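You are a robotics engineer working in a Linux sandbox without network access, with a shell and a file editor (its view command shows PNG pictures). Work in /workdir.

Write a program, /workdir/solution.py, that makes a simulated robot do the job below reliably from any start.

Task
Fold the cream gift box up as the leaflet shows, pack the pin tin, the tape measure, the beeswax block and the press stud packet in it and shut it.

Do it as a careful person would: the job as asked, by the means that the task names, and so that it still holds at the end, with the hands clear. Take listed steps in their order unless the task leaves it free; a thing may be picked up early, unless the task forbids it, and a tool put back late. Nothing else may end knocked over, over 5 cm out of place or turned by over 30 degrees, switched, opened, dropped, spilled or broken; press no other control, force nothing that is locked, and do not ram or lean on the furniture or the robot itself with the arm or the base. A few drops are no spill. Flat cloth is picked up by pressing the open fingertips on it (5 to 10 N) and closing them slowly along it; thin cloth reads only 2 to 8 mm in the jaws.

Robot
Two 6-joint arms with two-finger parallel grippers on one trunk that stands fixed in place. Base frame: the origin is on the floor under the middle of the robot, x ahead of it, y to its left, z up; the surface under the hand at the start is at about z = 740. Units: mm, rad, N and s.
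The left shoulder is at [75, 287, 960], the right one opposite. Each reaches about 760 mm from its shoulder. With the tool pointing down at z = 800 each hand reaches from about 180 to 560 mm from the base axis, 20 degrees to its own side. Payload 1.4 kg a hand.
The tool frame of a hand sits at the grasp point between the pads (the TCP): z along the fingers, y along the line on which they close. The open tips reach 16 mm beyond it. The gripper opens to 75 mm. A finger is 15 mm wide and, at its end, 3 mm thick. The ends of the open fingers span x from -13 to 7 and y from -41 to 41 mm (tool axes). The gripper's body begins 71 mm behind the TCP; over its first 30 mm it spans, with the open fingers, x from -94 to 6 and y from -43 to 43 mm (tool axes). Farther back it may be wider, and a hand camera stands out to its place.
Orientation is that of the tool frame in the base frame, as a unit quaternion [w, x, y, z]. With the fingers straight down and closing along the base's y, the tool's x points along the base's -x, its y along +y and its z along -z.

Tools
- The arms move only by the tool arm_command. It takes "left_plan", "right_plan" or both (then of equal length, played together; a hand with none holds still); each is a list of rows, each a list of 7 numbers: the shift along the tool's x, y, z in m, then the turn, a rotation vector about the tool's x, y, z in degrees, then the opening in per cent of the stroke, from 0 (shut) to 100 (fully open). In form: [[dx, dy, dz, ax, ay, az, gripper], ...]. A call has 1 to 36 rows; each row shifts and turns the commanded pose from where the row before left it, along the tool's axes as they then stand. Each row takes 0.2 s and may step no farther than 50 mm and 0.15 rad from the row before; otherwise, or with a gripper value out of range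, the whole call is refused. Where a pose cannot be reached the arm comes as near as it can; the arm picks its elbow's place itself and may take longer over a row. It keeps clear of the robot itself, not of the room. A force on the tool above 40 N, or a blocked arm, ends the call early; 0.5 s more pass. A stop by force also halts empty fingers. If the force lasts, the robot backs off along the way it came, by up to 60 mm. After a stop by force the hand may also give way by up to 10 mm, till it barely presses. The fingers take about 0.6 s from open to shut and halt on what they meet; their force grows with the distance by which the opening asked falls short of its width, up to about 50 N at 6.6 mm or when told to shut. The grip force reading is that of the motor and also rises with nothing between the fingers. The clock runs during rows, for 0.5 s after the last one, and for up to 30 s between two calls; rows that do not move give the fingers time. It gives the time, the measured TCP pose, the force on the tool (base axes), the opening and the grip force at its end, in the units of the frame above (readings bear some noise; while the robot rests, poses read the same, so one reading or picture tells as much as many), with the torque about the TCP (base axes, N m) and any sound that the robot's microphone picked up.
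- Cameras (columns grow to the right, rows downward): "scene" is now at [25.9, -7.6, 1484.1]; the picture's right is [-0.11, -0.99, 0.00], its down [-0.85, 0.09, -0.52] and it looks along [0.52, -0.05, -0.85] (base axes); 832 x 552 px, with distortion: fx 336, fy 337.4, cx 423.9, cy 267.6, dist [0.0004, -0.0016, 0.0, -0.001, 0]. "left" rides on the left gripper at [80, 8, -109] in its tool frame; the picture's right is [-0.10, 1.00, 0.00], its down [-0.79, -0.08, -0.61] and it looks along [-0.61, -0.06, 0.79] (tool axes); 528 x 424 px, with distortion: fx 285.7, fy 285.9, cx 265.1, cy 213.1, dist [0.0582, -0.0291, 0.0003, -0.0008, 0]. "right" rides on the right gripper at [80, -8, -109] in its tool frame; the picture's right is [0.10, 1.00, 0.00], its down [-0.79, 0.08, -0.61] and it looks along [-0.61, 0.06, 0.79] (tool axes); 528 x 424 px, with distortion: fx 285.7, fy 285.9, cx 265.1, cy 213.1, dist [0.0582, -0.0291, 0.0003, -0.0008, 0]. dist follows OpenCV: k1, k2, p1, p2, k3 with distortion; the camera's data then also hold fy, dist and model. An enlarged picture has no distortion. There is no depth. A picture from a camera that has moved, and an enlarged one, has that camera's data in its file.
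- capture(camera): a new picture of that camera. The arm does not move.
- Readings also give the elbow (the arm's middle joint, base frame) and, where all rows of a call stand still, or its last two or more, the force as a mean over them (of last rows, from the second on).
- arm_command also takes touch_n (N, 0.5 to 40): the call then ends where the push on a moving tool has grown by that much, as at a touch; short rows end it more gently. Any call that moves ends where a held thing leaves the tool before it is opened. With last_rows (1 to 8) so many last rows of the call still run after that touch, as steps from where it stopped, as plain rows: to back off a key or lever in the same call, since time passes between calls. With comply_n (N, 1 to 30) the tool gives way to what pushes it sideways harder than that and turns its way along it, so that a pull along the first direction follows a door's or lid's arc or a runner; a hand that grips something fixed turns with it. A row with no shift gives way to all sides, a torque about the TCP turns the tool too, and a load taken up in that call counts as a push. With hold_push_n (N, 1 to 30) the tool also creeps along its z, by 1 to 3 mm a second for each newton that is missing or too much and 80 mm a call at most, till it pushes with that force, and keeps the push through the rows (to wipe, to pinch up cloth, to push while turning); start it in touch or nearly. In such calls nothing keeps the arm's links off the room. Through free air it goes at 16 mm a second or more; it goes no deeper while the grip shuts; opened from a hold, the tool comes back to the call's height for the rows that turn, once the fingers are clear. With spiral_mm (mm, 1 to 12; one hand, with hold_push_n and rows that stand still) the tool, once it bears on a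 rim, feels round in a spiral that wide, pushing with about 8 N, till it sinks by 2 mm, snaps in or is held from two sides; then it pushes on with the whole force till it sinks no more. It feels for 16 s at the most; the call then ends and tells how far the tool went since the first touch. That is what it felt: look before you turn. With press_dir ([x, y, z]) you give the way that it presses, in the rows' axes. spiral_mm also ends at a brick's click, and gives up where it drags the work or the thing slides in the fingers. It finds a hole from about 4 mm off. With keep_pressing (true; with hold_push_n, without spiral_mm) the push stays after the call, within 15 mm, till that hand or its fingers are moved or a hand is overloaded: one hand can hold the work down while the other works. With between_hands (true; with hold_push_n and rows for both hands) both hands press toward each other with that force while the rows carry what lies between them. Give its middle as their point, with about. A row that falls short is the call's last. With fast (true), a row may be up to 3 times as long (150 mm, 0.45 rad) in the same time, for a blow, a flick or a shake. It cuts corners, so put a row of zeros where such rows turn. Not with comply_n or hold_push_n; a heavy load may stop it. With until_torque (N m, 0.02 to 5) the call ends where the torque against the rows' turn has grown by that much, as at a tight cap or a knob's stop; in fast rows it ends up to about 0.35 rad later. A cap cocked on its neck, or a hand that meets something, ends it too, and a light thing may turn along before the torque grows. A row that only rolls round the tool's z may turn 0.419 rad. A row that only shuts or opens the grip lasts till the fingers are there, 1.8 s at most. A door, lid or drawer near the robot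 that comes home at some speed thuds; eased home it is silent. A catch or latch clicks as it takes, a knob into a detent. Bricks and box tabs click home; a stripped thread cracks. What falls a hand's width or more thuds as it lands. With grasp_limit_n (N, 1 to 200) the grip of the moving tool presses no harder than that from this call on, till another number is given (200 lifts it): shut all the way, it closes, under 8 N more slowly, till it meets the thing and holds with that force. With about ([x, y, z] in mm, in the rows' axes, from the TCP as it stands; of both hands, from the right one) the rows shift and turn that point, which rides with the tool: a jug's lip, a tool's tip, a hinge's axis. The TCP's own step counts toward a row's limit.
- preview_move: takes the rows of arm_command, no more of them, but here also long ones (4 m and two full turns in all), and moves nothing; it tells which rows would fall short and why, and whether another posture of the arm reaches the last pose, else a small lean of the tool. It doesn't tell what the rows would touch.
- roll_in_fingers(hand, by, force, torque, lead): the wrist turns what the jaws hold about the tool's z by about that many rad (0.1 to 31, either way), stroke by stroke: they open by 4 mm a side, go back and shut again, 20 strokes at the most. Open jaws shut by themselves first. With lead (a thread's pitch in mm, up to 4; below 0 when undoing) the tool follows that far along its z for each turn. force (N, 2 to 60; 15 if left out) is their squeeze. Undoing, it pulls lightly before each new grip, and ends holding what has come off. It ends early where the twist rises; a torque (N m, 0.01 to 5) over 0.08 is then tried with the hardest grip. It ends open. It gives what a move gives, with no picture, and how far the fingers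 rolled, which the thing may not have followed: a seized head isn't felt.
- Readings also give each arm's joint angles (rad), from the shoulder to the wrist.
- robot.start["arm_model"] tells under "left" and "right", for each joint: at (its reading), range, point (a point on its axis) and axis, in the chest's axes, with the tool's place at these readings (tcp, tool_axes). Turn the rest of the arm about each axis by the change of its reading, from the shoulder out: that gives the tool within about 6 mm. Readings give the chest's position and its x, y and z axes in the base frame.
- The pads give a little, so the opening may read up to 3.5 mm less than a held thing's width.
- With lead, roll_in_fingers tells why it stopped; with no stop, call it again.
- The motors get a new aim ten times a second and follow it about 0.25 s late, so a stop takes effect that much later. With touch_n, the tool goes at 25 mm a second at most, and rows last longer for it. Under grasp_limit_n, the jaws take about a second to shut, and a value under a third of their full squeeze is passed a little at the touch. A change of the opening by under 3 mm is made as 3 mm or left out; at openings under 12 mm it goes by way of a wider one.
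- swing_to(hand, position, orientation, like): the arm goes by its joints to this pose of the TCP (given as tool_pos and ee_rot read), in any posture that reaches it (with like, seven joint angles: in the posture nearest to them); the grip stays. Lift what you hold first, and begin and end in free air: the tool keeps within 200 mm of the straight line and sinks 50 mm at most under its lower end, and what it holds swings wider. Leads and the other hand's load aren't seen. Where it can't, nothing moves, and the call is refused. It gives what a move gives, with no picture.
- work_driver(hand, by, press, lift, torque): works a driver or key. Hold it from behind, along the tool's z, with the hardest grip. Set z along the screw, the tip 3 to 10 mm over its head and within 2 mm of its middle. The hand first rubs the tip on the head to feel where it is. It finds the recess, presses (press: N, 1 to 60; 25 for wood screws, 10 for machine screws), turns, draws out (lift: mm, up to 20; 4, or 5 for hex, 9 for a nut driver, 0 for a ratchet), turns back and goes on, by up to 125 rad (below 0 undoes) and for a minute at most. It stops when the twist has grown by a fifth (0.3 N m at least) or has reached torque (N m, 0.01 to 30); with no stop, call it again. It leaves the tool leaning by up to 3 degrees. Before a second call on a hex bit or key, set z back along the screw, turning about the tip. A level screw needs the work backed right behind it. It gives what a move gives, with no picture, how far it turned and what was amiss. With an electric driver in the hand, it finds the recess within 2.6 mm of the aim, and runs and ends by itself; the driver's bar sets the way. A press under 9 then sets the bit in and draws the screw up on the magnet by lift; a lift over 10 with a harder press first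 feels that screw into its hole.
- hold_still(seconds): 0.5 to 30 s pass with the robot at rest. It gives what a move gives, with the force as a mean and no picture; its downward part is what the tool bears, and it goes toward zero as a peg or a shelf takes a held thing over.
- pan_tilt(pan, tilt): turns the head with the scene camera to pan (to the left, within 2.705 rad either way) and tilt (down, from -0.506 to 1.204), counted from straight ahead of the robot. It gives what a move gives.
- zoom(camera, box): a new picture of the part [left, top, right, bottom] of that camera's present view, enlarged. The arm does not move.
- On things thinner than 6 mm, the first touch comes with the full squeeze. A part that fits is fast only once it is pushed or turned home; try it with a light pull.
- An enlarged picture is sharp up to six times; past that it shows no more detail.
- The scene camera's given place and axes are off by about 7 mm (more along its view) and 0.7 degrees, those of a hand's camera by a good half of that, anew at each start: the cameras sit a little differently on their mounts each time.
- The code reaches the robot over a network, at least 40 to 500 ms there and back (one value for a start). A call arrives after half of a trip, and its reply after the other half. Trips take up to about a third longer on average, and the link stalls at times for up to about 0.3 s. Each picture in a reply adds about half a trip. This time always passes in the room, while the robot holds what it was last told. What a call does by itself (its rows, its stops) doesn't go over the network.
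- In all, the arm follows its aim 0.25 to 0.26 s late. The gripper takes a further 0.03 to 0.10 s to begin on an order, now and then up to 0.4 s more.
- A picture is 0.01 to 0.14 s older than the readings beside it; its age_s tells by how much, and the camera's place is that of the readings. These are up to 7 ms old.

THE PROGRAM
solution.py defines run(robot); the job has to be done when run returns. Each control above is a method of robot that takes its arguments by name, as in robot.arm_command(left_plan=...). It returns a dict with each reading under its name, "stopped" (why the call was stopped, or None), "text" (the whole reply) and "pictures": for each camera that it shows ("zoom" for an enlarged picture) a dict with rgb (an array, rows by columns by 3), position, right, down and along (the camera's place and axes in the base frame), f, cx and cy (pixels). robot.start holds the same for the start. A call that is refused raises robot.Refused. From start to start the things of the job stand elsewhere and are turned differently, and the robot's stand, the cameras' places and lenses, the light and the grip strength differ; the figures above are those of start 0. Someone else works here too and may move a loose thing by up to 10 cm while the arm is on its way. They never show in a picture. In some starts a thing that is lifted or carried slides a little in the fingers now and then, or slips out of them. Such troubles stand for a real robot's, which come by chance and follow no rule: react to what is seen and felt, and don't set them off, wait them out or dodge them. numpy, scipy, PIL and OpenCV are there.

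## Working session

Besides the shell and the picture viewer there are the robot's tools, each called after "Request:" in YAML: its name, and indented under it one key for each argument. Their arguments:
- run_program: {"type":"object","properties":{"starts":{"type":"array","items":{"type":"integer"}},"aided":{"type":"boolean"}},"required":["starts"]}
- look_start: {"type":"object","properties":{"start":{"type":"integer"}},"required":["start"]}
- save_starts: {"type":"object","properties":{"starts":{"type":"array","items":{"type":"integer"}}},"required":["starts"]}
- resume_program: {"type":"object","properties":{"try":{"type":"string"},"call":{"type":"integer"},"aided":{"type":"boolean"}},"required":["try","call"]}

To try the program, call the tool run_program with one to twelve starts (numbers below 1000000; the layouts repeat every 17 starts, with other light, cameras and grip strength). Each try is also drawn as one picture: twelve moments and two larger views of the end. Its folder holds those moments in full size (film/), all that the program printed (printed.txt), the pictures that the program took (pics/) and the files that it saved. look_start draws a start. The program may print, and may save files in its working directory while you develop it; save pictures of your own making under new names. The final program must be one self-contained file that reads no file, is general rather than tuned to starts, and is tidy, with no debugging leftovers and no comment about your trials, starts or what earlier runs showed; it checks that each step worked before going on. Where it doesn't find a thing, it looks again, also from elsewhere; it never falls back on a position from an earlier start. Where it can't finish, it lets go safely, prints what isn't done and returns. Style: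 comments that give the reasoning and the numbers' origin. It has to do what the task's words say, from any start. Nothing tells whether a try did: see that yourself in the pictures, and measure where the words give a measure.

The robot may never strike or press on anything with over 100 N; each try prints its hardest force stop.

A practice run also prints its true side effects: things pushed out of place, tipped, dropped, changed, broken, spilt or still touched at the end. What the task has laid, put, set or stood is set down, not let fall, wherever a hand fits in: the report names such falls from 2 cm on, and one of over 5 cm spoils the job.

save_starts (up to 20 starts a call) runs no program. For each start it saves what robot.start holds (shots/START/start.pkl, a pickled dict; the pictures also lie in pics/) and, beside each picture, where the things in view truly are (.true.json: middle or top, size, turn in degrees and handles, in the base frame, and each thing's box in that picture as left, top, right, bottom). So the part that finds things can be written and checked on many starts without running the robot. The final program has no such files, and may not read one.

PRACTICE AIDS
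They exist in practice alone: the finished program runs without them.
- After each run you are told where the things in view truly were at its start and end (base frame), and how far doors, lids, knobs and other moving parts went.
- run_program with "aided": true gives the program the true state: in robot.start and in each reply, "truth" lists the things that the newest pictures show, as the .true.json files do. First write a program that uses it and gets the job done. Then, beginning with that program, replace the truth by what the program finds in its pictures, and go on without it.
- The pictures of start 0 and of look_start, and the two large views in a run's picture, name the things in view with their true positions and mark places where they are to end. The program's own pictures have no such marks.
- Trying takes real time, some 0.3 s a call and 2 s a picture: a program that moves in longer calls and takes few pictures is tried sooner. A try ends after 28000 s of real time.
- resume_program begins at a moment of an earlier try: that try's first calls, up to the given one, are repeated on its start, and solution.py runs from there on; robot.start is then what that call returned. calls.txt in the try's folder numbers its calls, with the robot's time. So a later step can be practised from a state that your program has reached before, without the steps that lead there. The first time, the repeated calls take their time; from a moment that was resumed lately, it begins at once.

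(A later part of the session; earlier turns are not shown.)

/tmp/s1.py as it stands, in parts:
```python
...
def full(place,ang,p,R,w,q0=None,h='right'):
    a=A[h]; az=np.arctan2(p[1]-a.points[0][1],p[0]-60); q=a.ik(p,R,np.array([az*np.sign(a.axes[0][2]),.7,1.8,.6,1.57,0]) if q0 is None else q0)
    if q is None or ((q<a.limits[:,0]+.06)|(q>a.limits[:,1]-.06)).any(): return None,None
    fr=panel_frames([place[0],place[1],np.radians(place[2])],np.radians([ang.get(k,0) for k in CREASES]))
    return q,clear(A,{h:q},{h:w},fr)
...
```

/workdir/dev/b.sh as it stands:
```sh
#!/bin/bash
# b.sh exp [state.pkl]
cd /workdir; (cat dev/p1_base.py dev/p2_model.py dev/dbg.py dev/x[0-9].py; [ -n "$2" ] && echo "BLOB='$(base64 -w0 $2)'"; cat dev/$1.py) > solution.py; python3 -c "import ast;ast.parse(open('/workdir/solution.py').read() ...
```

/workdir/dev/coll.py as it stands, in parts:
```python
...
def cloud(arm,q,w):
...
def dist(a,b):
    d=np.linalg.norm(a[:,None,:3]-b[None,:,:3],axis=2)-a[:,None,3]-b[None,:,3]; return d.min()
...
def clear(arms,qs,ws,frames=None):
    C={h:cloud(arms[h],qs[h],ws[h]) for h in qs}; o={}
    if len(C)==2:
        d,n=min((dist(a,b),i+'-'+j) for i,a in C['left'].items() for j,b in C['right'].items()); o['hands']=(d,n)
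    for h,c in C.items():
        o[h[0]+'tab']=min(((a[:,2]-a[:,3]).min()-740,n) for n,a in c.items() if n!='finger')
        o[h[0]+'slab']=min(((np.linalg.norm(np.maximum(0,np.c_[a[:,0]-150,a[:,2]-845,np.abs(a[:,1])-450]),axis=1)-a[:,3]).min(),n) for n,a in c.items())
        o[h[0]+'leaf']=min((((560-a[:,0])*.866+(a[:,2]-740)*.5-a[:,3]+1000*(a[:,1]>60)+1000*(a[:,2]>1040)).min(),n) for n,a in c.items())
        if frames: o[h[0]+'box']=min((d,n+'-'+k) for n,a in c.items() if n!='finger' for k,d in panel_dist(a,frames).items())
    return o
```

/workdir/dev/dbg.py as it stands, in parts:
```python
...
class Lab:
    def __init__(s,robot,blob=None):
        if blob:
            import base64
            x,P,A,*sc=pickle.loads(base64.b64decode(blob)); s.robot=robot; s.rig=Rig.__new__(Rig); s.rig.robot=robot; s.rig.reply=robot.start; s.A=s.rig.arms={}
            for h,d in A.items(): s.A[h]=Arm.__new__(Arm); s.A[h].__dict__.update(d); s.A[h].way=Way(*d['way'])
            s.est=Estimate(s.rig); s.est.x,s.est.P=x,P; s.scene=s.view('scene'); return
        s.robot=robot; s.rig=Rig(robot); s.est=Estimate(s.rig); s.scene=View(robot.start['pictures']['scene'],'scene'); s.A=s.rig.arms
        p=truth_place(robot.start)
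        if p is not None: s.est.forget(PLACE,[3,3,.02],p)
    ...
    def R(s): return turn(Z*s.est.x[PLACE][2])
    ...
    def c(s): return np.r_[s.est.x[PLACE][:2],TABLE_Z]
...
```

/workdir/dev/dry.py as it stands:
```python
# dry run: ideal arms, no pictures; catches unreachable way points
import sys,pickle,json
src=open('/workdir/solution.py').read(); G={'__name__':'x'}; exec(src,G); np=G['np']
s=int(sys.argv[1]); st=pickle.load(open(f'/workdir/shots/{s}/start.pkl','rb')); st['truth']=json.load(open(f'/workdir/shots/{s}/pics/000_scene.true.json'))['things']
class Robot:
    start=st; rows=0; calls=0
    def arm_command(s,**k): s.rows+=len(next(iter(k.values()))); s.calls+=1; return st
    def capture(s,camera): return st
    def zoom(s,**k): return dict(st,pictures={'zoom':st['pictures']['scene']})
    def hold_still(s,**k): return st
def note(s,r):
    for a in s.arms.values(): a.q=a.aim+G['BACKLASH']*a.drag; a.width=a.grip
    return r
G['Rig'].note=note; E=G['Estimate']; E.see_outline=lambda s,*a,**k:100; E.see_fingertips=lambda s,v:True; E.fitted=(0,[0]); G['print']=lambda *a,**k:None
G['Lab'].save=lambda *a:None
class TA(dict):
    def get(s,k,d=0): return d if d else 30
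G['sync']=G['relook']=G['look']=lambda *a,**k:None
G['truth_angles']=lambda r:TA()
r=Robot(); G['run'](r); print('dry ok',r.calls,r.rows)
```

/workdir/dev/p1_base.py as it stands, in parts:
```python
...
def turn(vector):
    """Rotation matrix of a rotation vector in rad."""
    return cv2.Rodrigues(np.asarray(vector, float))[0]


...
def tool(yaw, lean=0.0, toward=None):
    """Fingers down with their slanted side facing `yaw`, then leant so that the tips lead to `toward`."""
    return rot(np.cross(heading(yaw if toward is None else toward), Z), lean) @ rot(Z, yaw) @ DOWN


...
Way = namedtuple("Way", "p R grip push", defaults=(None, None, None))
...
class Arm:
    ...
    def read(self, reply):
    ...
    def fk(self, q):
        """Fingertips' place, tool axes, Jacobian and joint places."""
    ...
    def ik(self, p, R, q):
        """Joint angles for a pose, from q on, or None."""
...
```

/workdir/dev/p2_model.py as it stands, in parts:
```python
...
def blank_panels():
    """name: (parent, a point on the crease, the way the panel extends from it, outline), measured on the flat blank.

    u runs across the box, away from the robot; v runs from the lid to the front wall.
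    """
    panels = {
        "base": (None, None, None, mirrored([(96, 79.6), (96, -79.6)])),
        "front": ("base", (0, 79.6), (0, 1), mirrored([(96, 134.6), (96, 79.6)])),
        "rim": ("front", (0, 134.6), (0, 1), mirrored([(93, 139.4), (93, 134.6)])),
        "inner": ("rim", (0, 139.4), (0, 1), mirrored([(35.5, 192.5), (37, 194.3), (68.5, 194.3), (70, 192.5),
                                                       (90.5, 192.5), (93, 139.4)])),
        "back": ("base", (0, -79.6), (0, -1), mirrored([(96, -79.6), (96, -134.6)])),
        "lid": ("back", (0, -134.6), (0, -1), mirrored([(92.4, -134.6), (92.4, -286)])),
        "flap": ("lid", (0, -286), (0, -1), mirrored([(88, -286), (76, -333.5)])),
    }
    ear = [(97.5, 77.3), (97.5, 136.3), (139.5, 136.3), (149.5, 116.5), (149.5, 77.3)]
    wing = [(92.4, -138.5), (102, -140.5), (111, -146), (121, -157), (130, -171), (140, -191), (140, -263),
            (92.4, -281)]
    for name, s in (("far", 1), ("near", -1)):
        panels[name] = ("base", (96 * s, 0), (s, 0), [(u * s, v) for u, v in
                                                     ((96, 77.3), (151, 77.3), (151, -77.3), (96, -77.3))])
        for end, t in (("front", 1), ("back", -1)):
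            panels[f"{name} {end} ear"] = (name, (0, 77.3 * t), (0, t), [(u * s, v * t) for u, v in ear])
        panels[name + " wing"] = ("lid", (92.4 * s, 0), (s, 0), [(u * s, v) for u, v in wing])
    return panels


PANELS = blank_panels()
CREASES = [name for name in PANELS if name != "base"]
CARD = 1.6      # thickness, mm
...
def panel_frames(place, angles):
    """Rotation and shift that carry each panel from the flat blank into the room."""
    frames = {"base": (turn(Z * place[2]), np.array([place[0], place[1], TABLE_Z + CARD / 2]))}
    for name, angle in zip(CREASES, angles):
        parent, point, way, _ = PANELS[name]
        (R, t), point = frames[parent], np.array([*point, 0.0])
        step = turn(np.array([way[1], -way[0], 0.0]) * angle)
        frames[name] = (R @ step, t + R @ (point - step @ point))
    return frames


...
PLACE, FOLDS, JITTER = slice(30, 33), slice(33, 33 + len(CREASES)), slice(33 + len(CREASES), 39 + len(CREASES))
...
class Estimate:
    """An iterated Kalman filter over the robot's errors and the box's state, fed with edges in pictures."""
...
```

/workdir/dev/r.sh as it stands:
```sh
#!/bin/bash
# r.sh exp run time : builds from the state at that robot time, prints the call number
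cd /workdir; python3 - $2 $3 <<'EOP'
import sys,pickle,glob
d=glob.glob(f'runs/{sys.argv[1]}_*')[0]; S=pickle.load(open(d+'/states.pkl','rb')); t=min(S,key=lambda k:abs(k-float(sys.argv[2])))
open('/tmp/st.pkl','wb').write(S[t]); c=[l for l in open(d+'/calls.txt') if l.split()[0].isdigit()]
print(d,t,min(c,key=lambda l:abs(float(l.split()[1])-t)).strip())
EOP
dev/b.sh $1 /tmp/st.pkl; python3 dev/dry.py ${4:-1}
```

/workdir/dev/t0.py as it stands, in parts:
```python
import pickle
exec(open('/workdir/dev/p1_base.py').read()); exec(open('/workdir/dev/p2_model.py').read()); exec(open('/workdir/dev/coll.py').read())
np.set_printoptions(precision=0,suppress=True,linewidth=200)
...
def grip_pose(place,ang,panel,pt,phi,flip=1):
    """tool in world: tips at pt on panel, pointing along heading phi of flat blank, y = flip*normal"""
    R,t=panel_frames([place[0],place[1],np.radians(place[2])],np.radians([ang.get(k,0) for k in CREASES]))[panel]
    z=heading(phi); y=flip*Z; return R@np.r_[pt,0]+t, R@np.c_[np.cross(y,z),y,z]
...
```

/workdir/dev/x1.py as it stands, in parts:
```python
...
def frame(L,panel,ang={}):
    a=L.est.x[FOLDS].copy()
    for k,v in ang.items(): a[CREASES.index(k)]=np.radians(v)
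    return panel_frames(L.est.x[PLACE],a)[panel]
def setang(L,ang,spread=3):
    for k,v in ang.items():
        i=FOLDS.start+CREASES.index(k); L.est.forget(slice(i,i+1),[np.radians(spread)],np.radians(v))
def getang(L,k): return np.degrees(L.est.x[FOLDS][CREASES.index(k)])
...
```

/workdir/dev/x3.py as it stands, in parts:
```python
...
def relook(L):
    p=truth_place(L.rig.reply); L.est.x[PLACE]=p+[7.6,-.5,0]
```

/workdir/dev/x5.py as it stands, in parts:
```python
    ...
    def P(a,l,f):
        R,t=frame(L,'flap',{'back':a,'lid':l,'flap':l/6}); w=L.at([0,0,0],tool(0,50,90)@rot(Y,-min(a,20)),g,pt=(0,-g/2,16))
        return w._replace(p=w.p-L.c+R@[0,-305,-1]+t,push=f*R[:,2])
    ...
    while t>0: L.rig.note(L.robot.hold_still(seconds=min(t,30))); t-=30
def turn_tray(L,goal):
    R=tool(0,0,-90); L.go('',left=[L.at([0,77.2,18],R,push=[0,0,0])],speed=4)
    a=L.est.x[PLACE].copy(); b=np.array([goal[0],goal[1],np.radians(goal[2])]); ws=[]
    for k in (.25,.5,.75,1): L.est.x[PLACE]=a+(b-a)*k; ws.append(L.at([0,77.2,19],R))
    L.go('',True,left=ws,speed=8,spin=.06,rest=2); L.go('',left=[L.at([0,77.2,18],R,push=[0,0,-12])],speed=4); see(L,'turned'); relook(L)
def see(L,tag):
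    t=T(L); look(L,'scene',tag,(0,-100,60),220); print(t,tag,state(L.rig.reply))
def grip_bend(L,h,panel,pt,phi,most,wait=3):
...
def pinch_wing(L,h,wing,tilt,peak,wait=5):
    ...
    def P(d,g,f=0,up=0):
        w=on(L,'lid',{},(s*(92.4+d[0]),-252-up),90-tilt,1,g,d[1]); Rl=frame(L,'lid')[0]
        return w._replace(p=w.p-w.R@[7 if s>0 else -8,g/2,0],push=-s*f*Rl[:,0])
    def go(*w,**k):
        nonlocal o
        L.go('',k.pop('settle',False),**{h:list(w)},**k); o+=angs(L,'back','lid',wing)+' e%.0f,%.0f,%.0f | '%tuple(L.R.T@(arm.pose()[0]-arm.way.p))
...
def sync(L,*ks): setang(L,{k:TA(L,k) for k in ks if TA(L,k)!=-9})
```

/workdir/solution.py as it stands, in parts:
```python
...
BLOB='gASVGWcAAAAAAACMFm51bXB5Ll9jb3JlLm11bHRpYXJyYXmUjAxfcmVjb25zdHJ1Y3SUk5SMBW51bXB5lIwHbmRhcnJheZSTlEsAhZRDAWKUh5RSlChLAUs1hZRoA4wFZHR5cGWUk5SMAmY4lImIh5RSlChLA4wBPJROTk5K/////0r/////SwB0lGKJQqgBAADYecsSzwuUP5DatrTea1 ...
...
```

```bash
cd /workdir
python3 - <<'E'
s=open('dev/p2_model.py').read()
s=s.replace('''"base": (None, None, None, mirrored''','''"base": ("table", (0, 80.0), (0, -1), mirrored''')
s=s.replace('''CREASES = [name for name in PANELS if name != "base"]''','''CREASES = list(PANELS)      # the base's "crease" is its front edge on the table, about which the tray is tipped''')
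s=s.replace('''    frames = {"base": (turn(Z''','''    frames = {"table": (turn(Z''')
s=s.replace('''point - step @ point))
    return frames''','''point - step @ point))
    del frames["table"]
    return frames''')
open('dev/p2_model.py','w').write(s)
s=open('dev/dbg.py').read()
s=s.replace("s.est=Estimate(s.rig); s.est.x,s.est.P=x,P;","""s.est=Estimate(s.rig)
            if len(x)<len(s.est.x): x=np.insert(x,33,0); P=np.insert(np.insert(P,33,0,0),33,0,1); P[33,33]=1e-8
            s.est.x,s.est.P=x,P;""")
open('dev/dbg.py','w').write(s)
E
cat > /tmp/s4.py <<'E'
exec(open('/tmp/s1.py').read().split("if __name__")[0])
def trial(pl,ang,wing,pt,phi,flip=1):
    ang=dict(tray,**ang); p,R=grip_pose(pl,ang,wing,pt,phi,flip); q,c=full(pl,ang,p-50*R[:,2],R,40)
    if q is None: return '    X    '
    m=c['rslab'][0]; top=-1; why=' '
    for a in range(0,171,10):
        ang[wing]=a; p,R=grip_pose(pl,ang,wing,pt,phi,flip); q,c=full(pl,ang,p,R,2,q)
        if q is None: why='j'; break
        if c['rbox'][0]<3 or c['rtab'][0]<10: why=c['rbox'][1][0]; break
        top=a; m=min(m,c['rslab'][0],c['rleaf'][0])
    return '%4d%s s%3d'%(top,why,m)
import sys
for tilt in map(int,sys.argv[1:]):
  ang=dict(base=tilt,back=39+tilt/4,lid=2)
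  for x,y in ((350,-110),(380,-60)):
    for psi in (-20,-8,4):
      pl=(x,y,psi); print(tilt,pl,'near',trial(pl,ang,'near wing',(-128,-254),66),'far',trial(pl,ang,'far wing',(126,-255),98),trial(pl,ang,'far wing',(126,-255),85),'flap',*[trial(pl,ang,'flap',(u,-312),phi) for u,phi in ((-30,55),(-60,30),(0,90))])
E
python3 /tmp/s4.py 15 > /tmp/n.txt & python3 /tmp/s4.py 30; wait; cat /tmp/n.txt
```

```text
30 (350, -110, -20) near   40j s149 far     X         X     flap   20j s237     X         X    
30 (350, -110, -8) near   50j s152 far     X         X     flap   30j s241   50j s174     X    
30 (350, -110, 4) near   70j s160 far     X         X     flap   60j s218   90j s148     X    
30 (380, -60, -20) near   30j s159 far     X         X     flap   20j s244     X         X    
30 (380, -60, -8) near   50j s165 far     X         X     flap   30j s244   50j s174     X    
30 (380, -60, 4) near   70j s176 far     X         X     flap   50j s233   90j s164     X    
15 (350, -110, -20) near   70j s 85 far     X      120j s202 flap   60j s165     X         X    
15 (350, -110, -8) near  100j s 94 far     X      110j s155 flap   90j s140  100j s 98     X    
15 (350, -110, 4) near  120j s113 far     X         X     flap  110j s116  110j s 99     X    
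15 (380, -60, -20) near   50j s 95 far     X      130j s176 flap   60j s170     X       30j s207
15 (380, -60, -8) near   90j s111 far     X      120j s129 flap   80j s156  100j s103     X    
15 (380, -60, 4) near  110j s135 far     X         X     flap  100j s139  110j s103     X    
```

```bash
cd /workdir; cat > /tmp/s5.py <<'E'
exec(open('/tmp/s4.py').read().split("import sys")[0])
import sys
for tilt in map(int,sys.argv[1:]):
  ang=dict(base=tilt,back=39+tilt/4,lid=2)
  for x,y in ((350,-110),(350,-50)):
    for psi in (0,8,16):
      pl=(x,y,psi); print(tilt,pl,'near',trial(pl,ang,'near wing',(-128,-254),66),'flap',*[trial(pl,ang,'flap',(u,-312),phi) for u,phi in ((-30,55),(-60,30))])
    for psi in (-30,-20,-10):
      pl=(x,y,psi); print(tilt,pl,'far',*[trial(pl,ang,'far wing',(126,-255),phi) for phi in (92,85,76)])
E
python3 /tmp/s5.py 8 > /tmp/n.txt & python3 /tmp/s5.py 14; wait; cat /tmp/n.txt
```

```text
14 (350, -110, 0) near  120j s102 flap  100j s125  110j s 93
14 (350, -110, 8) near  120j s119 flap  110j s115  100j s 99
14 (350, -110, 16) near  120j s138 flap  120j s 98   90j s107
14 (350, -110, -30) far  140j s193  130j s178  120j s153
14 (350, -110, -20) far  130j s187  120j s200  110j s183
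14 (350, -110, -10) far     X      110j s161  100j s177
14 (350, -50, 0) near  100j s102 flap   90j s138  110j s 69
14 (350, -50, 8) near  120j s119 flap  100j s129  110j s 96
14 (350, -50, 16) near  120j s138 flap  110j s122  110j s101
14 (350, -50, -30) far  160j s166  150j s178  140j s153
14 (350, -50, -20) far  140j s187  140j s200  130j s183
14 (350, -50, -10) far  130j s148  120j s161  120j s177
8 (350, -110, 0) near  140j s 81 flap  120j s 76  110j s 65
8 (350, -110, 8) near  130j s101 flap  120j s 83   90j s 72
8 (350, -110, 16) near  120j s103 flap  120j s 94   80j s 84
8 (350, -110, -30) far  130j s152  120j s133  110j s109
8 (350, -110, -20) far  120j s178  110j s168  100j s145
8 (350, -110, -10) far     X      100j s146   90j s163
8 (350, -50, 0) near  120j s 81 flap  110j s 90  120j s 38
8 (350, -50, 8) near  130j s101 flap  120j s 83  120j s 63
8 (350, -50, 16) near  130j s103 flap  120j s 94  100j s 79
8 (350, -50, -30) far  150j s143  140j s133  130j s109
8 (350, -50, -20) far  130j s178  130j s168  120j s145
8 (350, -50, -10) far  120j s133  120j s146  110j s163
```

```bash
cd /workdir; python3 - <<'E'
s=open('dev/x5.py').read()
a=s.index('def turn_tray'); b=s.index('def see(')
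s=s[:a]+'''def tray_way(L,up=0,push=0):
    R,t=frame(L,'base'); return Way(R@[0,77.2,17.2]+t+up*Z,R@tool(0,0,-90),None,-push*Z)
def turn_tray(L,goal,tilt=0):
    L.go('',left=[Way(None,push=np.zeros(3))],speed=4)
    a=L.est.x[PLACE].copy(); b=np.array([goal[0],goal[1],np.radians(goal[2])]); ws=[]; t0=getang(L,'base')
    for k in (.25,.5,.75,1): L.est.x[PLACE]=a+(b-a)*k; setang(L,{'base':t0+(tilt-t0)*k}); ws.append(tray_way(L,1))
    L.go('',True,left=ws,speed=8,spin=.06,rest=2); L.go('',left=[tray_way(L,0,10)],speed=4); see(L,'turned'); relook(L)
    setang(L,{'base':sum(t['tilt'] for t in L.rig.reply.get('truth',[]) if t['name']=='cream gift box') or tilt}); sync(L,'back','lid')
'''+s[b:]
open('dev/x5.py','w').write(s)
E
cat > dev/e25.py <<'E'
def work(robot):
    L=Lab(robot,BLOB); at=L.at; setang(L,{'back':41,'lid':8,'flap':1.4})
    turn_tray(L,(355,-95,5),10)
    grip_bend(L,'right','near wing',(-128,-254),66,130,10); see(L,'near'); sync(L,'back','lid','near wing')
    pinch_wing(L,'right','near wing',30,160); see(L,'near'); sync(L,'back','lid')
    turn_tray(L,(355,-70,-25),10)
    grip_bend(L,'right','far wing',(126,-255),88,130,10); see(L,'far'); sync(L,'back','lid','far wing')
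    pinch_wing(L,'right','far wing',3,160); see(L,'far')
E
dev/r.sh e25 053 980.9
```

```text
runs/053_start1 980.9 398 980.9 s arm_command
dry ok 36 323
```

Request:
resume_program:
  try: "053_start1"
  call: 398
  aided: true

```text
start 1: the program crashed; ended at 997 s after 10 calls; force stops 0; side effects: kit box front is still touched; kit box inner is still touched; picture: runs/054_start1/film.png
truly, at the start (base frame, mm): cream gift box middle [390.0, -72.0, 741.0], turned -171.0 degrees; pin tin middle [363.0, 257.0, 749.0], turned -130.0 degrees; cream gift box inside top [390.0, -73.0, 742.0], turned -171.0 degrees; tape measure middle [277.0, 201.0, 750.0], turned 71.0 degrees; beeswax block middle [636.0, 234.0, 749.0], turned 78.0 degrees; press stud packet middle [453.0, 190.0, 749.0], turned 133.0 degrees; cream gift box right front ear middle [251.0, 14.0, 741.0], turned to -0.0 degrees (shut 90.0, open 0.0); cream gift box right side middle [268.0, -91.0, 741.0], turned to 0.0 degrees (shut 90.0, open 0.0); cream gift box front wall middle [373.0, 34.0, 741.0], turned to -0.0 degrees (shut 90.0, open 0.0); cream gift box inner wall middle [364.0, 93.0, 741.0], turned to -0.0 degrees (shut 90.0, open 0.0); cream gift box wall top middle [368.0, 64.0, 741.0], turned to -0.0 degrees (shut 90.0, open 0.0); cream gift box right back ear middle [285.0, -196.0, 741.0], turned to 0.0 degrees (shut 90.0, open 0.0); cream gift box back wall middle [407.0, -177.0, 741.0], turned to -0.0 degrees (shut 90.0, open 0.0); cream gift box left front ear middle [495.0, 53.0, 741.0], turned to -0.0 degrees (shut 90.0, open 0.0); cream gift box left side middle [512.0, -52.0, 741.0], turned to 0.0 degrees (shut 90.0, open 0.0); cream gift box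 right lid wing middle [311.0, -301.0, 741.0], turned to 0.0 degrees (shut 90.0, open 0.0)
truly, at the end (base frame, mm): cream gift box middle [345.0, -94.0, 755.0], turned -175.0 degrees; pin tin middle [363.0, 257.0, 749.0], turned -130.0 degrees; cream gift box inside top [345.0, -95.0, 756.0], turned -175.0 degrees; tape measure middle [277.0, 201.0, 750.0], turned 71.0 degrees; press stud packet middle [453.0, 190.0, 749.0], turned 133.0 degrees; cream gift box inner wall middle [339.0, -16.0, 769.0], turned to 91.7 degrees (shut 90.0, open 0.0); cream gift box front wall middle [339.0, -11.0, 768.0], turned to 89.6 degrees (shut 90.0, open 0.0); cream gift box wall top middle [338.0, -9.0, 796.0], turned to 88.8 degrees (shut 90.0, open 0.0); cream gift box right lid wing middle [244.0, -263.0, 875.0], turned to 0.0 degrees (shut 90.0, open 0.0); cream gift box left side middle [440.0, -82.0, 782.0], turned to 90.0 degrees (shut 90.0, open 0.0); cream gift box right side middle [249.0, -97.0, 782.0], turned to 89.5 degrees (shut 90.0, open 0.0); cream gift box lid flap middle [362.0, -308.0, 954.0], turned to 1.4 degrees (shut 90.0, open 0.0); cream gift box lid middle [358.0, -252.0, 872.0], turned to 7.5 degrees (shut 90.0, open 0.0); cream gift box left back ear middle [417.0, -161.0, 795.0], turned to 87.5 degrees (shut 90.0, open 0.0); cream gift box right back ear middle [284.0, -173.0, 796.0], turned to 86.4 degrees (shut 90.0, open 0.0); cream gift box back wall middle [353.0, -191.0, 789.0], turned to 37.9 degrees (shut 90.0, open 0.0)
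truly, parts that move: cream gift box right front ear turns from 90 (shut) to 0 (open) degrees: -0 at the start, -0 to -0 on the way, -0 at the end; cream gift box right side turns from 90 (shut) to 0 (open) degrees: 0 at the start, 0 to 89.5 on the way, 89.5 at the end; cream gift box front wall turns from 90 (shut) to 0 (open) degrees: -0 at the start, -0 to 90 on the way, 89.6 at the end; cream gift box inner wall turns from 90 (shut) to 0 (open) degrees: -0 at the start, -0 to 91.8 on the way, 91.7 at the end; cream gift box wall top turns from 90 (shut) to 0 (open) degrees: -0 at the start, -0 to 88.8 on the way, 88.8 at the end; cream gift box right back ear turns from 90 (shut) to 0 (open) degrees: 0 at the start, 0 to 90 on the way, 86.4 at the end; cream gift box back wall turns from 90 (shut) to 0 (open) degrees: -0 at the start, -0 to 90.4 on the way, 37.9 at the end; cream gift box left front ear turns from 90 (shut) to 0 (open) degrees: -0 at the start, -0 to -0 on the way, -0 at the end
992.3 turned [(345.0, -94.0, 755.0, 5.0, 10)]{'inner': 91, 'front': 89, 'rim': 88, 'flap': 1.4, 'far': 90, 'near': 89, 'far back ear': 87, 'near back ear': 86, 'back': 37, 'lid': 7.5}
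   TEXT 997.0 right hand out of reach, approached as far as the arm can: row 4 (row 4: the arm would meet the robot's body; short by 10.0 mm and 0.0 rad)
Traceback (most recent call last):
  File "solution.py", line 592, in run
    try: work(robot)
         ~~~~^^^^^^^
  File "solution.py", line 940, in work
    grip_bend(L,'right','near wing',(-128,-254),66,130,10); see(L,'near'); sync(L,'back','lid','near wing')
    ~~~~~~~~~^^^^^^^^^^^^^^^^^^^^^^^^^^^^^^^^^^^^^^^^^^^^^
  File "solution.py", line 906, in grip_bend
    w0=w(a0,50); L.go('',**{h:[easy(arm,w0._replace(p=w0.p-50*w0.R[:,2]))]},speed=20); L.go('',True,**{h:[w0]},speed=12)
                                                                                       ~~~~^^^^^^^^^^^^^^^^^^^^^^^^^^^^^
  File "solution.py", line 557, in go
    s.rig.move(**kw); hs=[h for h in SIDES if h in kw]
    ~~~~~~~~~~^^^^^^
  File "solution.py", line 222, in move
    raise Trouble(stop or [k for k in reply["text"].split("\n") if "out of reach" in k][0])
<run_path>.Trouble: right hand out of reach, approached as far as the arm can: row 4 (row 4: the arm would meet the robot's body; short by 10.0 mm and 0.0 rad)
```

```bash
cd /workdir; cat > /tmp/s6.py <<'E'
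exec(open('/tmp/s1.py').read().split("if __name__")[0])
a=A['right']; print(a.points, a.axes)
for pl,ang,pt,phi,d in (((368.6,-110,-12),dict(back=35),(-124,-250),70,90),((376.6,-109,0),dict(back=38,lid=7.5),(-128,-254),64,10),((352.6,-94,5),dict(base=10,back=37,lid=7.5),(-128,-254),66,15)):
    p,R=grip_pose(pl,dict(tray,**ang),'near wing',pt,phi); p=p-d*R[:,2]; q,c=full(pl,dict(tray,**ang),p,R,50); C=cloud(a,q,50)
    print(q*57.3,p)
    for n,c in C.items():
        r=np.hypot(c[:,0]-60,c[:,1]+300)-c[:,3]; i=r.argmin(); print('  ',n,round(r[i]),c[i])
E
python3 /tmp/s6.py
```

```text
[[  60. -300.  919.]
 [  80. -297.  960.]
 [ 138. -287. 1217.]
 [ 386. -244. 1212.]
 [ 426. -237. 1138.]
 [ 387. -243. 1102.]] [[ 0.  0.  1.]
 [-0.  1.  0.]
 [-0.  1.  0.]
 [-0.  1.  0.]
 [-1. -0. -0.]
 [ 0.  0. -1.]]Traceback (most recent call last):
  File "/tmp/s6.py", line 4, in <module>
    p,R=grip_pose(pl,dict(tray,**ang),'near wing',pt,phi); p=p-d*R[:,2]; q,c=full(pl,dict(tray,**ang),p,R,50); C=cloud(a,q,50)
                                                                                                                 ~~~~~^^^^^^^^
  File "<string>", line 13, in cloud
  File "<string>", line 99, in fk
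TypeError: unsupported operand type(s) for -: 'NoneType' and 'float'
```

View /workdir/runs/054_start1/film.png

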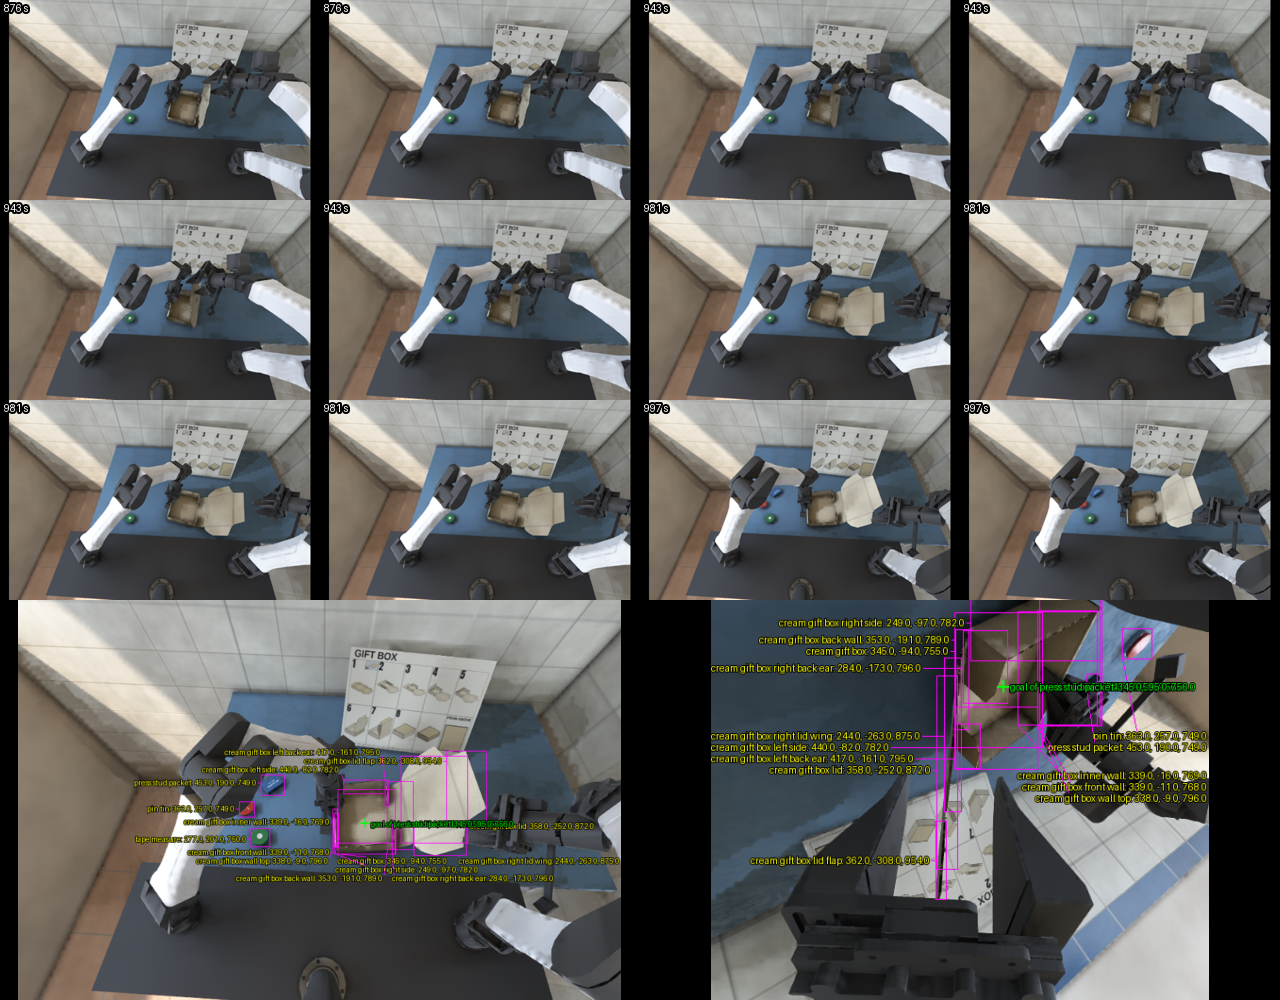

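```bash
cd /workdir; python3 - <<'E'
s=open('dev/coll.py').read()
s=s.replace("        if frames: o[","""        pts=arms[h].fk(qs[h])[3]; own=np.array([np.r_[pts[1]+(pts[2]-pts[1])*k,34] for k in np.linspace(0,1,12)]+[np.r_[pts[0][:2],z,42] for z in (860,885,910,935)])
        o[h[0]+'own']=min((dist(c[n],own),n) for n in ('finger','body','cam'))
        if frames: o[""")
open('dev/coll.py','w').write(s)
s=open('/tmp/s6.py').read()
s=s.replace("q,c=full(pl,dict(tray,**ang),p,R,50); C=cloud(a,q,50)","q=a.ik(p,R,np.array([-.6,.3,2.4,.6,1.,-1])); print(clear(A,{'right':q},{'right':50})['rown']); C={}")
open('/tmp/s6.py','w').write(s)
s=open('/tmp/s4.py').read()
s=s.replace("m=c['rslab'][0]; top","m=min(c['rslab'][0],c['rown'][0]); top").replace("m=min(m,c['rslab'][0],c['rleaf'][0])","m=min(m,c['rslab'][0],c['rleaf'][0],c['rown'][0])")
open('/tmp/s4.py','w').write(s)
E
python3 /tmp/s6.py
cat > /tmp/s5.py <<'E'
exec(open('/tmp/s4.py').read().split("import sys")[0])
import sys
for tilt in map(int,sys.argv[1:]):
  ang=dict(base=tilt,back=38,lid=7)
  for x,y in ((350,-20),(380,-60),(380,0),(410,-100)):
    for psi in (0,10,20):
      pl=(x,y,psi); print(tilt,pl,'near',trial(pl,ang,'near wing',(-128,-254),66),'flap',*[trial(pl,ang,'flap',(u,-312),phi) for u,phi in ((-30,55),(-60,30))])
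E
python3 /tmp/s5.py 0 > /tmp/n.txt & python3 /tmp/s5.py 8; wait; cat /tmp/n.txt
```

```text
[[  60. -300.  919.]
 [  80. -297.  960.]
 [ 138. -287. 1217.]
 [ 386. -244. 1212.]
 [ 426. -237. 1138.]
 [ 387. -243. 1102.]] [[ 0.  0.  1.]
 [-0.  1.  0.]
 [-0.  1.  0.]
 [-0.  1.  0.]
 [-1. -0. -0.]
 [ 0.  0. -1.]]
8 (350, -20, 0) near  100j s-28 flap  100j s 37  110j s  0
8 (350, -20, 10) near  120j s  5 flap  110j s 81  120j s  8
8 (350, -20, 20) near  130j s 53 flap  120j s100  110j s 57
8 (380, -60, 0) near  120j s -8 flap  110j s 66  110j s -1
8 (380, -60, 10) near  130j s 37 flap  120j s101  110j s 39
8 (380, -60, 20) near  120j s 79 flap  120j s119  110j s 98
8 (380, 0, 0) near  100j s  2 flap  100j s 64  110j s 30
8 (380, 0, 10) near  120j s 29 flap  120j s101  120j s 40
8 (380, 0, 20) near  120j s 81 flap  120j s121  110j s 85
8 (410, -100, 0) near  130j s 27 flap  120j s100  110j s 26
8 (410, -100, 10) near  120j s 70 flap  120j s122  110j s 82
8 (410, -100, 20) near  110j s104 flap  120j s124  110j s105
0 (350, -20, 0) near  120j s-38 flap  120j s 23   -1j s-23
0 (350, -20, 10) near  140j s 12 flap  130j s 51  120j s 22
0 (350, -20, 20) near  140j s 62 flap  130j s 72  100j s 63
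0 (380, -60, 0) near  140j s -1 flap  120j s 62  120j s  3
0 (380, -60, 10) near  140b s 45 flap  130j s 75  100j s 52
0 (380, -60, 20) near  130j s 90 flap  130j s 74  100j s 82
0 (380, 0, 0) near  120j s-26 flap  120j s 47     X    
0 (380, 0, 10) near  130j s 34 flap  120j s 84  120j s 49
0 (380, 0, 20) near  130j s 89 flap  130j s 87  110j s 82
0 (410, -100, 0) near  140j s 33 flap  120j s 85  110j s 44
0 (410, -100, 10) near  130j s 72 flap  130j s 91  100j s 65
0 (410, -100, 20) near  110j s113 flap  120j s130  110j s 90Traceback (most recent call last):
  File "/tmp/s6.py", line 4, in <module>
    p,R=grip_pose(pl,dict(tray,**ang),'near wing',pt,phi); p=p-d*R[:,2]; q=a.ik(p,R,np.array([-.6,.3,2.4,.6,1.,-1])); print(clear(A,{'right':q},{'right':50})['rown']); C={}
                                                                                                                            ~~~~~^^^^^^^^^^^^^^^^^^^^^^^^^^^^
  File "<string>", line 34, in clear
  File "<string>", line 13, in cloud
  File "<string>", line 99, in fk
TypeError: unsupported operand type(s) for -: 'NoneType' and 'float'
```

```bash
cd /workdir; sed -i 's/turn_tray(L,(355,-95,5),10)/turn_tray(L,(365,-50,20))/; s/turn_tray(L,(355,-70,-25),10)/turn_tray(L,(365,-50,-28))/' dev/e25.py; dev/r.sh e25 053 980.9
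```

```text
runs/053_start1 980.9 398 980.9 s arm_command
dry ok 36 344
```

Request:
resume_program:
  try: "053_start1"
  call: 398
  aided: true

```text
start 1: the program ran to its end; ended at 1146 s after 62 calls; force stops 0; side effects: kit box front is still touched; kit box inner is still touched; picture: runs/055_start1/film.png
truly, at the start (base frame, mm): cream gift box middle [390.0, -72.0, 741.0], turned -171.0 degrees; pin tin middle [363.0, 257.0, 749.0], turned -130.0 degrees; cream gift box inside top [390.0, -73.0, 742.0], turned -171.0 degrees; tape measure middle [277.0, 201.0, 750.0], turned 71.0 degrees; beeswax block middle [636.0, 234.0, 749.0], turned 78.0 degrees; press stud packet middle [453.0, 190.0, 749.0], turned 133.0 degrees; cream gift box right front ear middle [251.0, 14.0, 741.0], turned to -0.0 degrees (shut 90.0, open 0.0); cream gift box right side middle [268.0, -91.0, 741.0], turned to 0.0 degrees (shut 90.0, open 0.0); cream gift box front wall middle [373.0, 34.0, 741.0], turned to -0.0 degrees (shut 90.0, open 0.0); cream gift box inner wall middle [364.0, 93.0, 741.0], turned to -0.0 degrees (shut 90.0, open 0.0); cream gift box wall top middle [368.0, 64.0, 741.0], turned to -0.0 degrees (shut 90.0, open 0.0); cream gift box right back ear middle [285.0, -196.0, 741.0], turned to 0.0 degrees (shut 90.0, open 0.0); cream gift box back wall middle [407.0, -177.0, 741.0], turned to -0.0 degrees (shut 90.0, open 0.0); cream gift box left front ear middle [495.0, 53.0, 741.0], turned to -0.0 degrees (shut 90.0, open 0.0); cream gift box left side middle [512.0, -52.0, 741.0], turned to 0.0 degrees (shut 90.0, open 0.0); cream gift box right lid wing middle [311.0, -301.0, 741.0], turned to 0.0 degrees (shut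 90.0, open 0.0)
truly, at the end (base frame, mm): cream gift box middle [353.0, -47.0, 741.0], turned 152.0 degrees; cream gift box inside top [353.0, -48.0, 742.0], turned 152.0 degrees; tape measure middle [277.0, 201.0, 750.0], turned 71.0 degrees; press stud packet middle [453.0, 190.0, 749.0], turned 133.0 degrees; cream gift box inner wall middle [389.0, 19.0, 769.0], turned to 91.1 degrees (shut 90.0, open 0.0); cream gift box front wall middle [391.0, 23.0, 769.0], turned to 90.0 degrees (shut 90.0, open 0.0); cream gift box wall top middle [390.0, 21.0, 796.0], turned to 89.4 degrees (shut 90.0, open 0.0); cream gift box left front ear middle [449.0, -11.0, 768.0], turned to 89.6 degrees (shut 90.0, open 0.0); cream gift box left side middle [438.0, -93.0, 769.0], turned to 90.0 degrees (shut 90.0, open 0.0); cream gift box right side middle [269.0, -1.0, 769.0], turned to 89.5 degrees (shut 90.0, open 0.0); cream gift box lid flap middle [231.0, -273.0, 888.0], turned to 0.3 degrees (shut 90.0, open 0.0); cream gift box left lid wing middle [353.0, -241.0, 841.0], turned to 89.9 degrees (shut 90.0, open 0.0); cream gift box left back ear middle [374.0, -148.0, 768.0], turned to 87.4 degrees (shut 90.0, open 0.0); cream gift box right back ear middle [257.0, -85.0, 769.0], turned to 86.1 degrees (shut 90.0, open 0.0); cream gift box back wall middle [305.0, -137.0, 757.0], turned to 35.2 degrees (shut 90.0, open 0.0); cream gift box lid middle [267.0, -207.0, 823.0], turned to 5.8 degrees (shut 90.0, open 0.0)
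truly, parts that move: cream gift box right front ear turns from 90 (shut) to 0 (open) degrees: -0 at the start, -0 to 89.6 on the way, 89.6 at the end; cream gift box right side turns from 90 (shut) to 0 (open) degrees: 0 at the start, 0 to 89.5 on the way, 89.5 at the end; cream gift box front wall turns from 90 (shut) to 0 (open) degrees: -0 at the start, -0 to 90 on the way, 90 at the end; cream gift box inner wall turns from 90 (shut) to 0 (open) degrees: -0 at the start, -0 to 91.7 on the way, 91.1 at the end; cream gift box wall top turns from 90 (shut) to 0 (open) degrees: -0 at the start, -0 to 89.4 on the way, 89.4 at the end; cream gift box right back ear turns from 90 (shut) to 0 (open) degrees: 0 at the start, 0 to 86.7 on the way, 86.1 at the end; cream gift box back wall turns from 90 (shut) to 0 (open) degrees: -0 at the start, -0 to 40.6 on the way, 35.2 at the end; cream gift box left front ear turns from 90 (shut) to 0 (open) degrees: -0 at the start, -0 to 89.6 on the way, 89.6 at the end
992.8 turned [(358.0, -54.0, 742.0, 20.0, 1)]{'inner': 91, 'front': 89, 'rim': 88, 'far front ear': 89, 'near front ear': 89, 'far': 90, 'near': 89, 'far back ear': 87, 'near back ear': 86, 'back': 37, 'flap': 1.4}
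1004.1 gripped 1.2 -9 5 -1
1022.8 top 129.99999287903898 -9 7 130 [-4.6 -3.5 -0.6]
1031.2 rest -9 6 72
1031.2 near [(358.0, -53.0, 741.0, 20.0, 0)]{'inner': 91, 'front': 89, 'rim': 89, 'far front ear': 89, 'near front ear': 89, 'near wing': 71, 'far': 90, 'near': 89, 'flap': -1.5, 'lid': 5.7, 'far back ear': 87, 'near back ear': 86}
1064.1 -9 6 72 e-0,1,1 | -9 6 77 e13,-6,5 | -9 7 77 e15,-6,5 | -9 7 77 e10,-4,1 | -9 7 77 e1,-0,-1 | w17.2 -9 7 74 e1,-1,-1 |  rest 35 -9 62
1064.1 near [(358.0, -53.0, 742.0, 20.0, 0)]{'inner': 91, 'front': 89, 'rim': 89, 'far front ear': 89, 'near front ear': 89, 'far': 90, 'near': 89, 'near wing': 61, 'flap': -0.9, 'far back ear': 87, 'near back ear': 86, 'back': 35}
1076.8 turned [(354.0, -47.0, 741.0, -28.0, 0)]{'inner': 91, 'front': 89, 'rim': 89, 'far front ear': 89, 'far': 90, 'near': 89, 'flap': -0.9, 'far back ear': 87, 'near back ear': 86, 'back': 35, 'lid': 7.0}
1088.4 gripped 1.2 41 1 -0
1107.3 top 130.00047432419035 37 4 130 [-1.7 -0.2 -0.3]
1115.2 rest 35 7 72
1115.2 far [(354.0, -47.0, 741.0, -28.0, 0)]{'inner': 91, 'front': 90, 'rim': 89, 'far front ear': 89, 'flap': -0.9, 'far wing': 72, 'far': 90, 'near': 89, 'lid': 6.6, 'far back ear': 87, 'near back ear': 86, 'back': 34}
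1145.0 35 7 72 e-1,0,1 | 36 6 114 e-9,-0,-0 | 37 5 120 e-9,0,0 | 37 5 131 e2,1,1 | 36 6 152 e11,-2,-0 | w16.0 36 6 110 e-2,-2,-1 |  rest 35 6 90
1145.0 far [(353.0, -47.0, 741.0, -28.0, 0)]{'inner': 91, 'front': 90, 'rim': 89, 'far front ear': 89, 'far': 90, 'near': 89, 'flap': 0.3, 'far wing': 89, 'far back ear': 87, 'near back ear': 86, 'back': 35, 'lid': 5.8}
```

```bash
cd /workdir; cat > /tmp/s7.py <<'E'
exec(open('/tmp/s1.py').read().split("if __name__")[0])
def trial(pl,ang,wing,pt,phi,flip=1,a0=0):
    ang=dict(tray,**ang); ang[wing]=a0; p,R=grip_pose(pl,ang,wing,pt,phi,flip); q=None
    for q6 in (0,-1.5,1.5):
        if q is None: q,c=full(pl,ang,p-50*R[:,2],R,40,np.array([-.2,.5,2,.6,1.2,q6]))
    if q is None: return '    X    '
    m=min(c['rslab'][0],c['rown'][0]); top=-1; why=' '
    for a in range(a0,176,10):
        ang[wing]=a; p,R=grip_pose(pl,ang,wing,pt,phi,flip); q,c=full(pl,ang,p,R,2,q)
        if q is None: why='j'; break
        if c['rbox'][0]<1 or c['rtab'][0]<10: why=c['rbox'][1][0]; break
        top=a; m=min(m,c['rslab'][0],c['rleaf'][0],c['rown'][0])
    return '%4d%s s%3d'%(top,why,m)
import sys
if __name__=='__main__':
 if sys.argv[1]=='n':
  for tilt in (0,12):
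   ang=dict(base=tilt,back=36,lid=6)
   for x,y in ((365,-50),(365,-130)):
    for psi in (0,10,20,30):
      pl=(x,y,psi); print(tilt,pl,'near2',*[trial(pl,ang,'near wing',(-127,-255),phi,-1,60) for phi in (84,92,100)])
 else:
  for tilt in (0,12):
   ang=dict(base=tilt,back=36,lid=6)
   for x,y in ((365,-50),(365,10)):
    for psi in (-50,-40,-30):
      pl=(x,y,psi); print(tilt,pl,'far',*[trial(pl,ang,'far wing',(127,-255),phi) for phi in (80,88,96)])
E
python3 /tmp/s7.py n > /tmp/n.txt & python3 /tmp/s7.py f; wait; cat /tmp/n.txt
```

```text
0 (365, -50, -50) far  130j s  7  140j s  1  150j s  9
0 (365, -50, -40) far  140j s 31  150j s 46  150b s 46
0 (365, -50, -30) far  120j s 78  130j s 96  140j s101
0 (365, 10, -50) far   -1j s 35  140j s 33  150b s 23
0 (365, 10, -40) far  160j s 37  150j s 46  150j s 54
0 (365, 10, -30) far  140j s 78  150j s 90  150b s 94
12 (365, -50, -50) far  170  s 39  170  s 50  150b s 65
12 (365, -50, -40) far  150j s 77  160j s 89  150b s 90
12 (365, -50, -30) far  140j s109  150j s111  150j s107
12 (365, 10, -50) far  170  s 58  170  s 66  150b s 80
12 (365, 10, -40) far  170  s 88  170  s 98  150b s107
12 (365, 10, -30) far  150j s126  160j s125  150b s121
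0 (365, -50, 0) near2     X         X         X    
0 (365, -50, 10) near2     X         X         X    
0 (365, -50, 20) near2     X         X         X    
0 (365, -50, 30) near2     X         X         X    
0 (365, -130, 0) near2     X         X         X    
0 (365, -130, 10) near2     X         X         X    
0 (365, -130, 20) near2     X         X         X    
0 (365, -130, 30) near2     X         X         X    
12 (365, -50, 0) near2     X         X         X    
12 (365, -50, 10) near2     X         X         X    
12 (365, -50, 20) near2     X         X         X    
12 (365, -50, 30) near2     X         X         X    
12 (365, -130, 0) near2     X         X         X    
12 (365, -130, 10) near2     X         X         X    
12 (365, -130, 20) near2     X         X         X    
12 (365, -130, 30) near2     X         X         X    
```

```bash
cd /workdir; cat > /tmp/s8.py <<'E'
exec(open('/tmp/s1.py').read().split("if __name__")[0])
def path(p0,p1,tilt,wing,pt,phi,top=160):
    ang=dict(tray,base=tilt,back=36,lid=5); q=None; ql=None; o={}; j=9; 
    for a in [-1]+list(range(0,top+1,10)):
        k=np.clip((a-20)/(top-40),0,1); pl=np.array(p0)*(1-k)+np.array(p1)*k; ang[wing]=max(a,0)
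        p,R=grip_pose(pl,ang,wing,pt,phi); p=p-50*R[:,2]*(a<0); q,c=full(pl,ang,p,R,2,q)
        if q is None: return f'fails at {a}'
        fr=panel_frames([pl[0],pl[1],np.radians(pl[2])],np.radians([ang.get(k,0) for k in CREASES])); Rb,t=fr['base']
        ql,cl=full(pl,ang,Rb@[0,77.2,17]+t,Rb@tool(0,0,-90),6,ql,'left')
        if ql is None: return f'left fails at {a}'
        c=clear(A,{'left':ql,'right':q},{'left':6,'right':2},fr)
        for n in ('hands','rown','rslab','rtab','rbox','rleaf'): o[n]=min(o.get(n,999),c[n][0])
        j=min(j,np.min(np.ptp(A['right'].limits,axis=1)/2-np.abs(q-A['right'].limits.mean(1))))
    return ' '.join(f'{n}={v:.0f}' for n,v in o.items())+' j%.0f'%np.degrees(j)
import sys
if sys.argv[1]=='n':
  for p1 in ((365,-50,-5),(365,-50,-15),(365,-90,-10),(365,-90,-20)): print('near',p1,path((365,-50,20),p1,0,'near wing',(-128,-254),66))
  for tilt,p0,p1 in ((0,(365,-50,-28),(365,0,-45)),(0,(365,-30,-25),(365,10,-50)),(8,(365,-10,-38),(365,-10,-38)),(8,(365,-40,-28),(365,-20,-45))): print('far',tilt,p0,p1,path(p0,p1,tilt,'far wing',(127,-255),86))
else:
  for pt,phi in (((-30,-312),55),((-50,-312),45),((-10,-312),70)):
   for p0,p1 in (((365,-50,15),(365,-50,15)),((365,-50,15),(365,-90,25)),((365,-50,15),(365,-90,40)),((365,-50,15),(365,-90,0))): print('flap',phi,p0,p1,path(p0,p1,0,'flap',pt,phi,150))
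E
python3 /tmp/s8.py n > /tmp/n.txt & python3 /tmp/s8.py f; wait; cat /tmp/n.txt
```

```text
flap 55 (365, -50, 15) (365, -50, 15) fails at 140
flap 55 (365, -50, 15) (365, -90, 25) fails at 130
flap 55 (365, -50, 15) (365, -90, 40) fails at 130
flap 55 (365, -50, 15) (365, -90, 0) fails at 140
flap 45 (365, -50, 15) (365, -50, 15) fails at 140
flap 45 (365, -50, 15) (365, -90, 25) fails at 130
flap 45 (365, -50, 15) (365, -90, 40) fails at 130
flap 45 (365, -50, 15) (365, -90, 0) fails at 140
flap 70 (365, -50, 15) (365, -50, 15) fails at 140
flap 70 (365, -50, 15) (365, -90, 25) fails at 140
flap 70 (365, -50, 15) (365, -90, 40) fails at 140
flap 70 (365, -50, 15) (365, -90, 0) fails at 130
near (365, -50, -5) fails at 150
near (365, -50, -15) fails at 130
near (365, -90, -10) fails at 150
near (365, -90, -20) fails at 140
far 0 (365, -50, -28) (365, 0, -45) fails at 150
far 0 (365, -30, -25) (365, 10, -50) fails at 140
far 8 (365, -10, -38) (365, -10, -38) hands=217 rown=80 rslab=110 rtab=189 rbox=7 rleaf=259 j16
far 8 (365, -40, -28) (365, -20, -45) hands=217 rown=73 rslab=106 rtab=189 rbox=7 rleaf=213 j16
```

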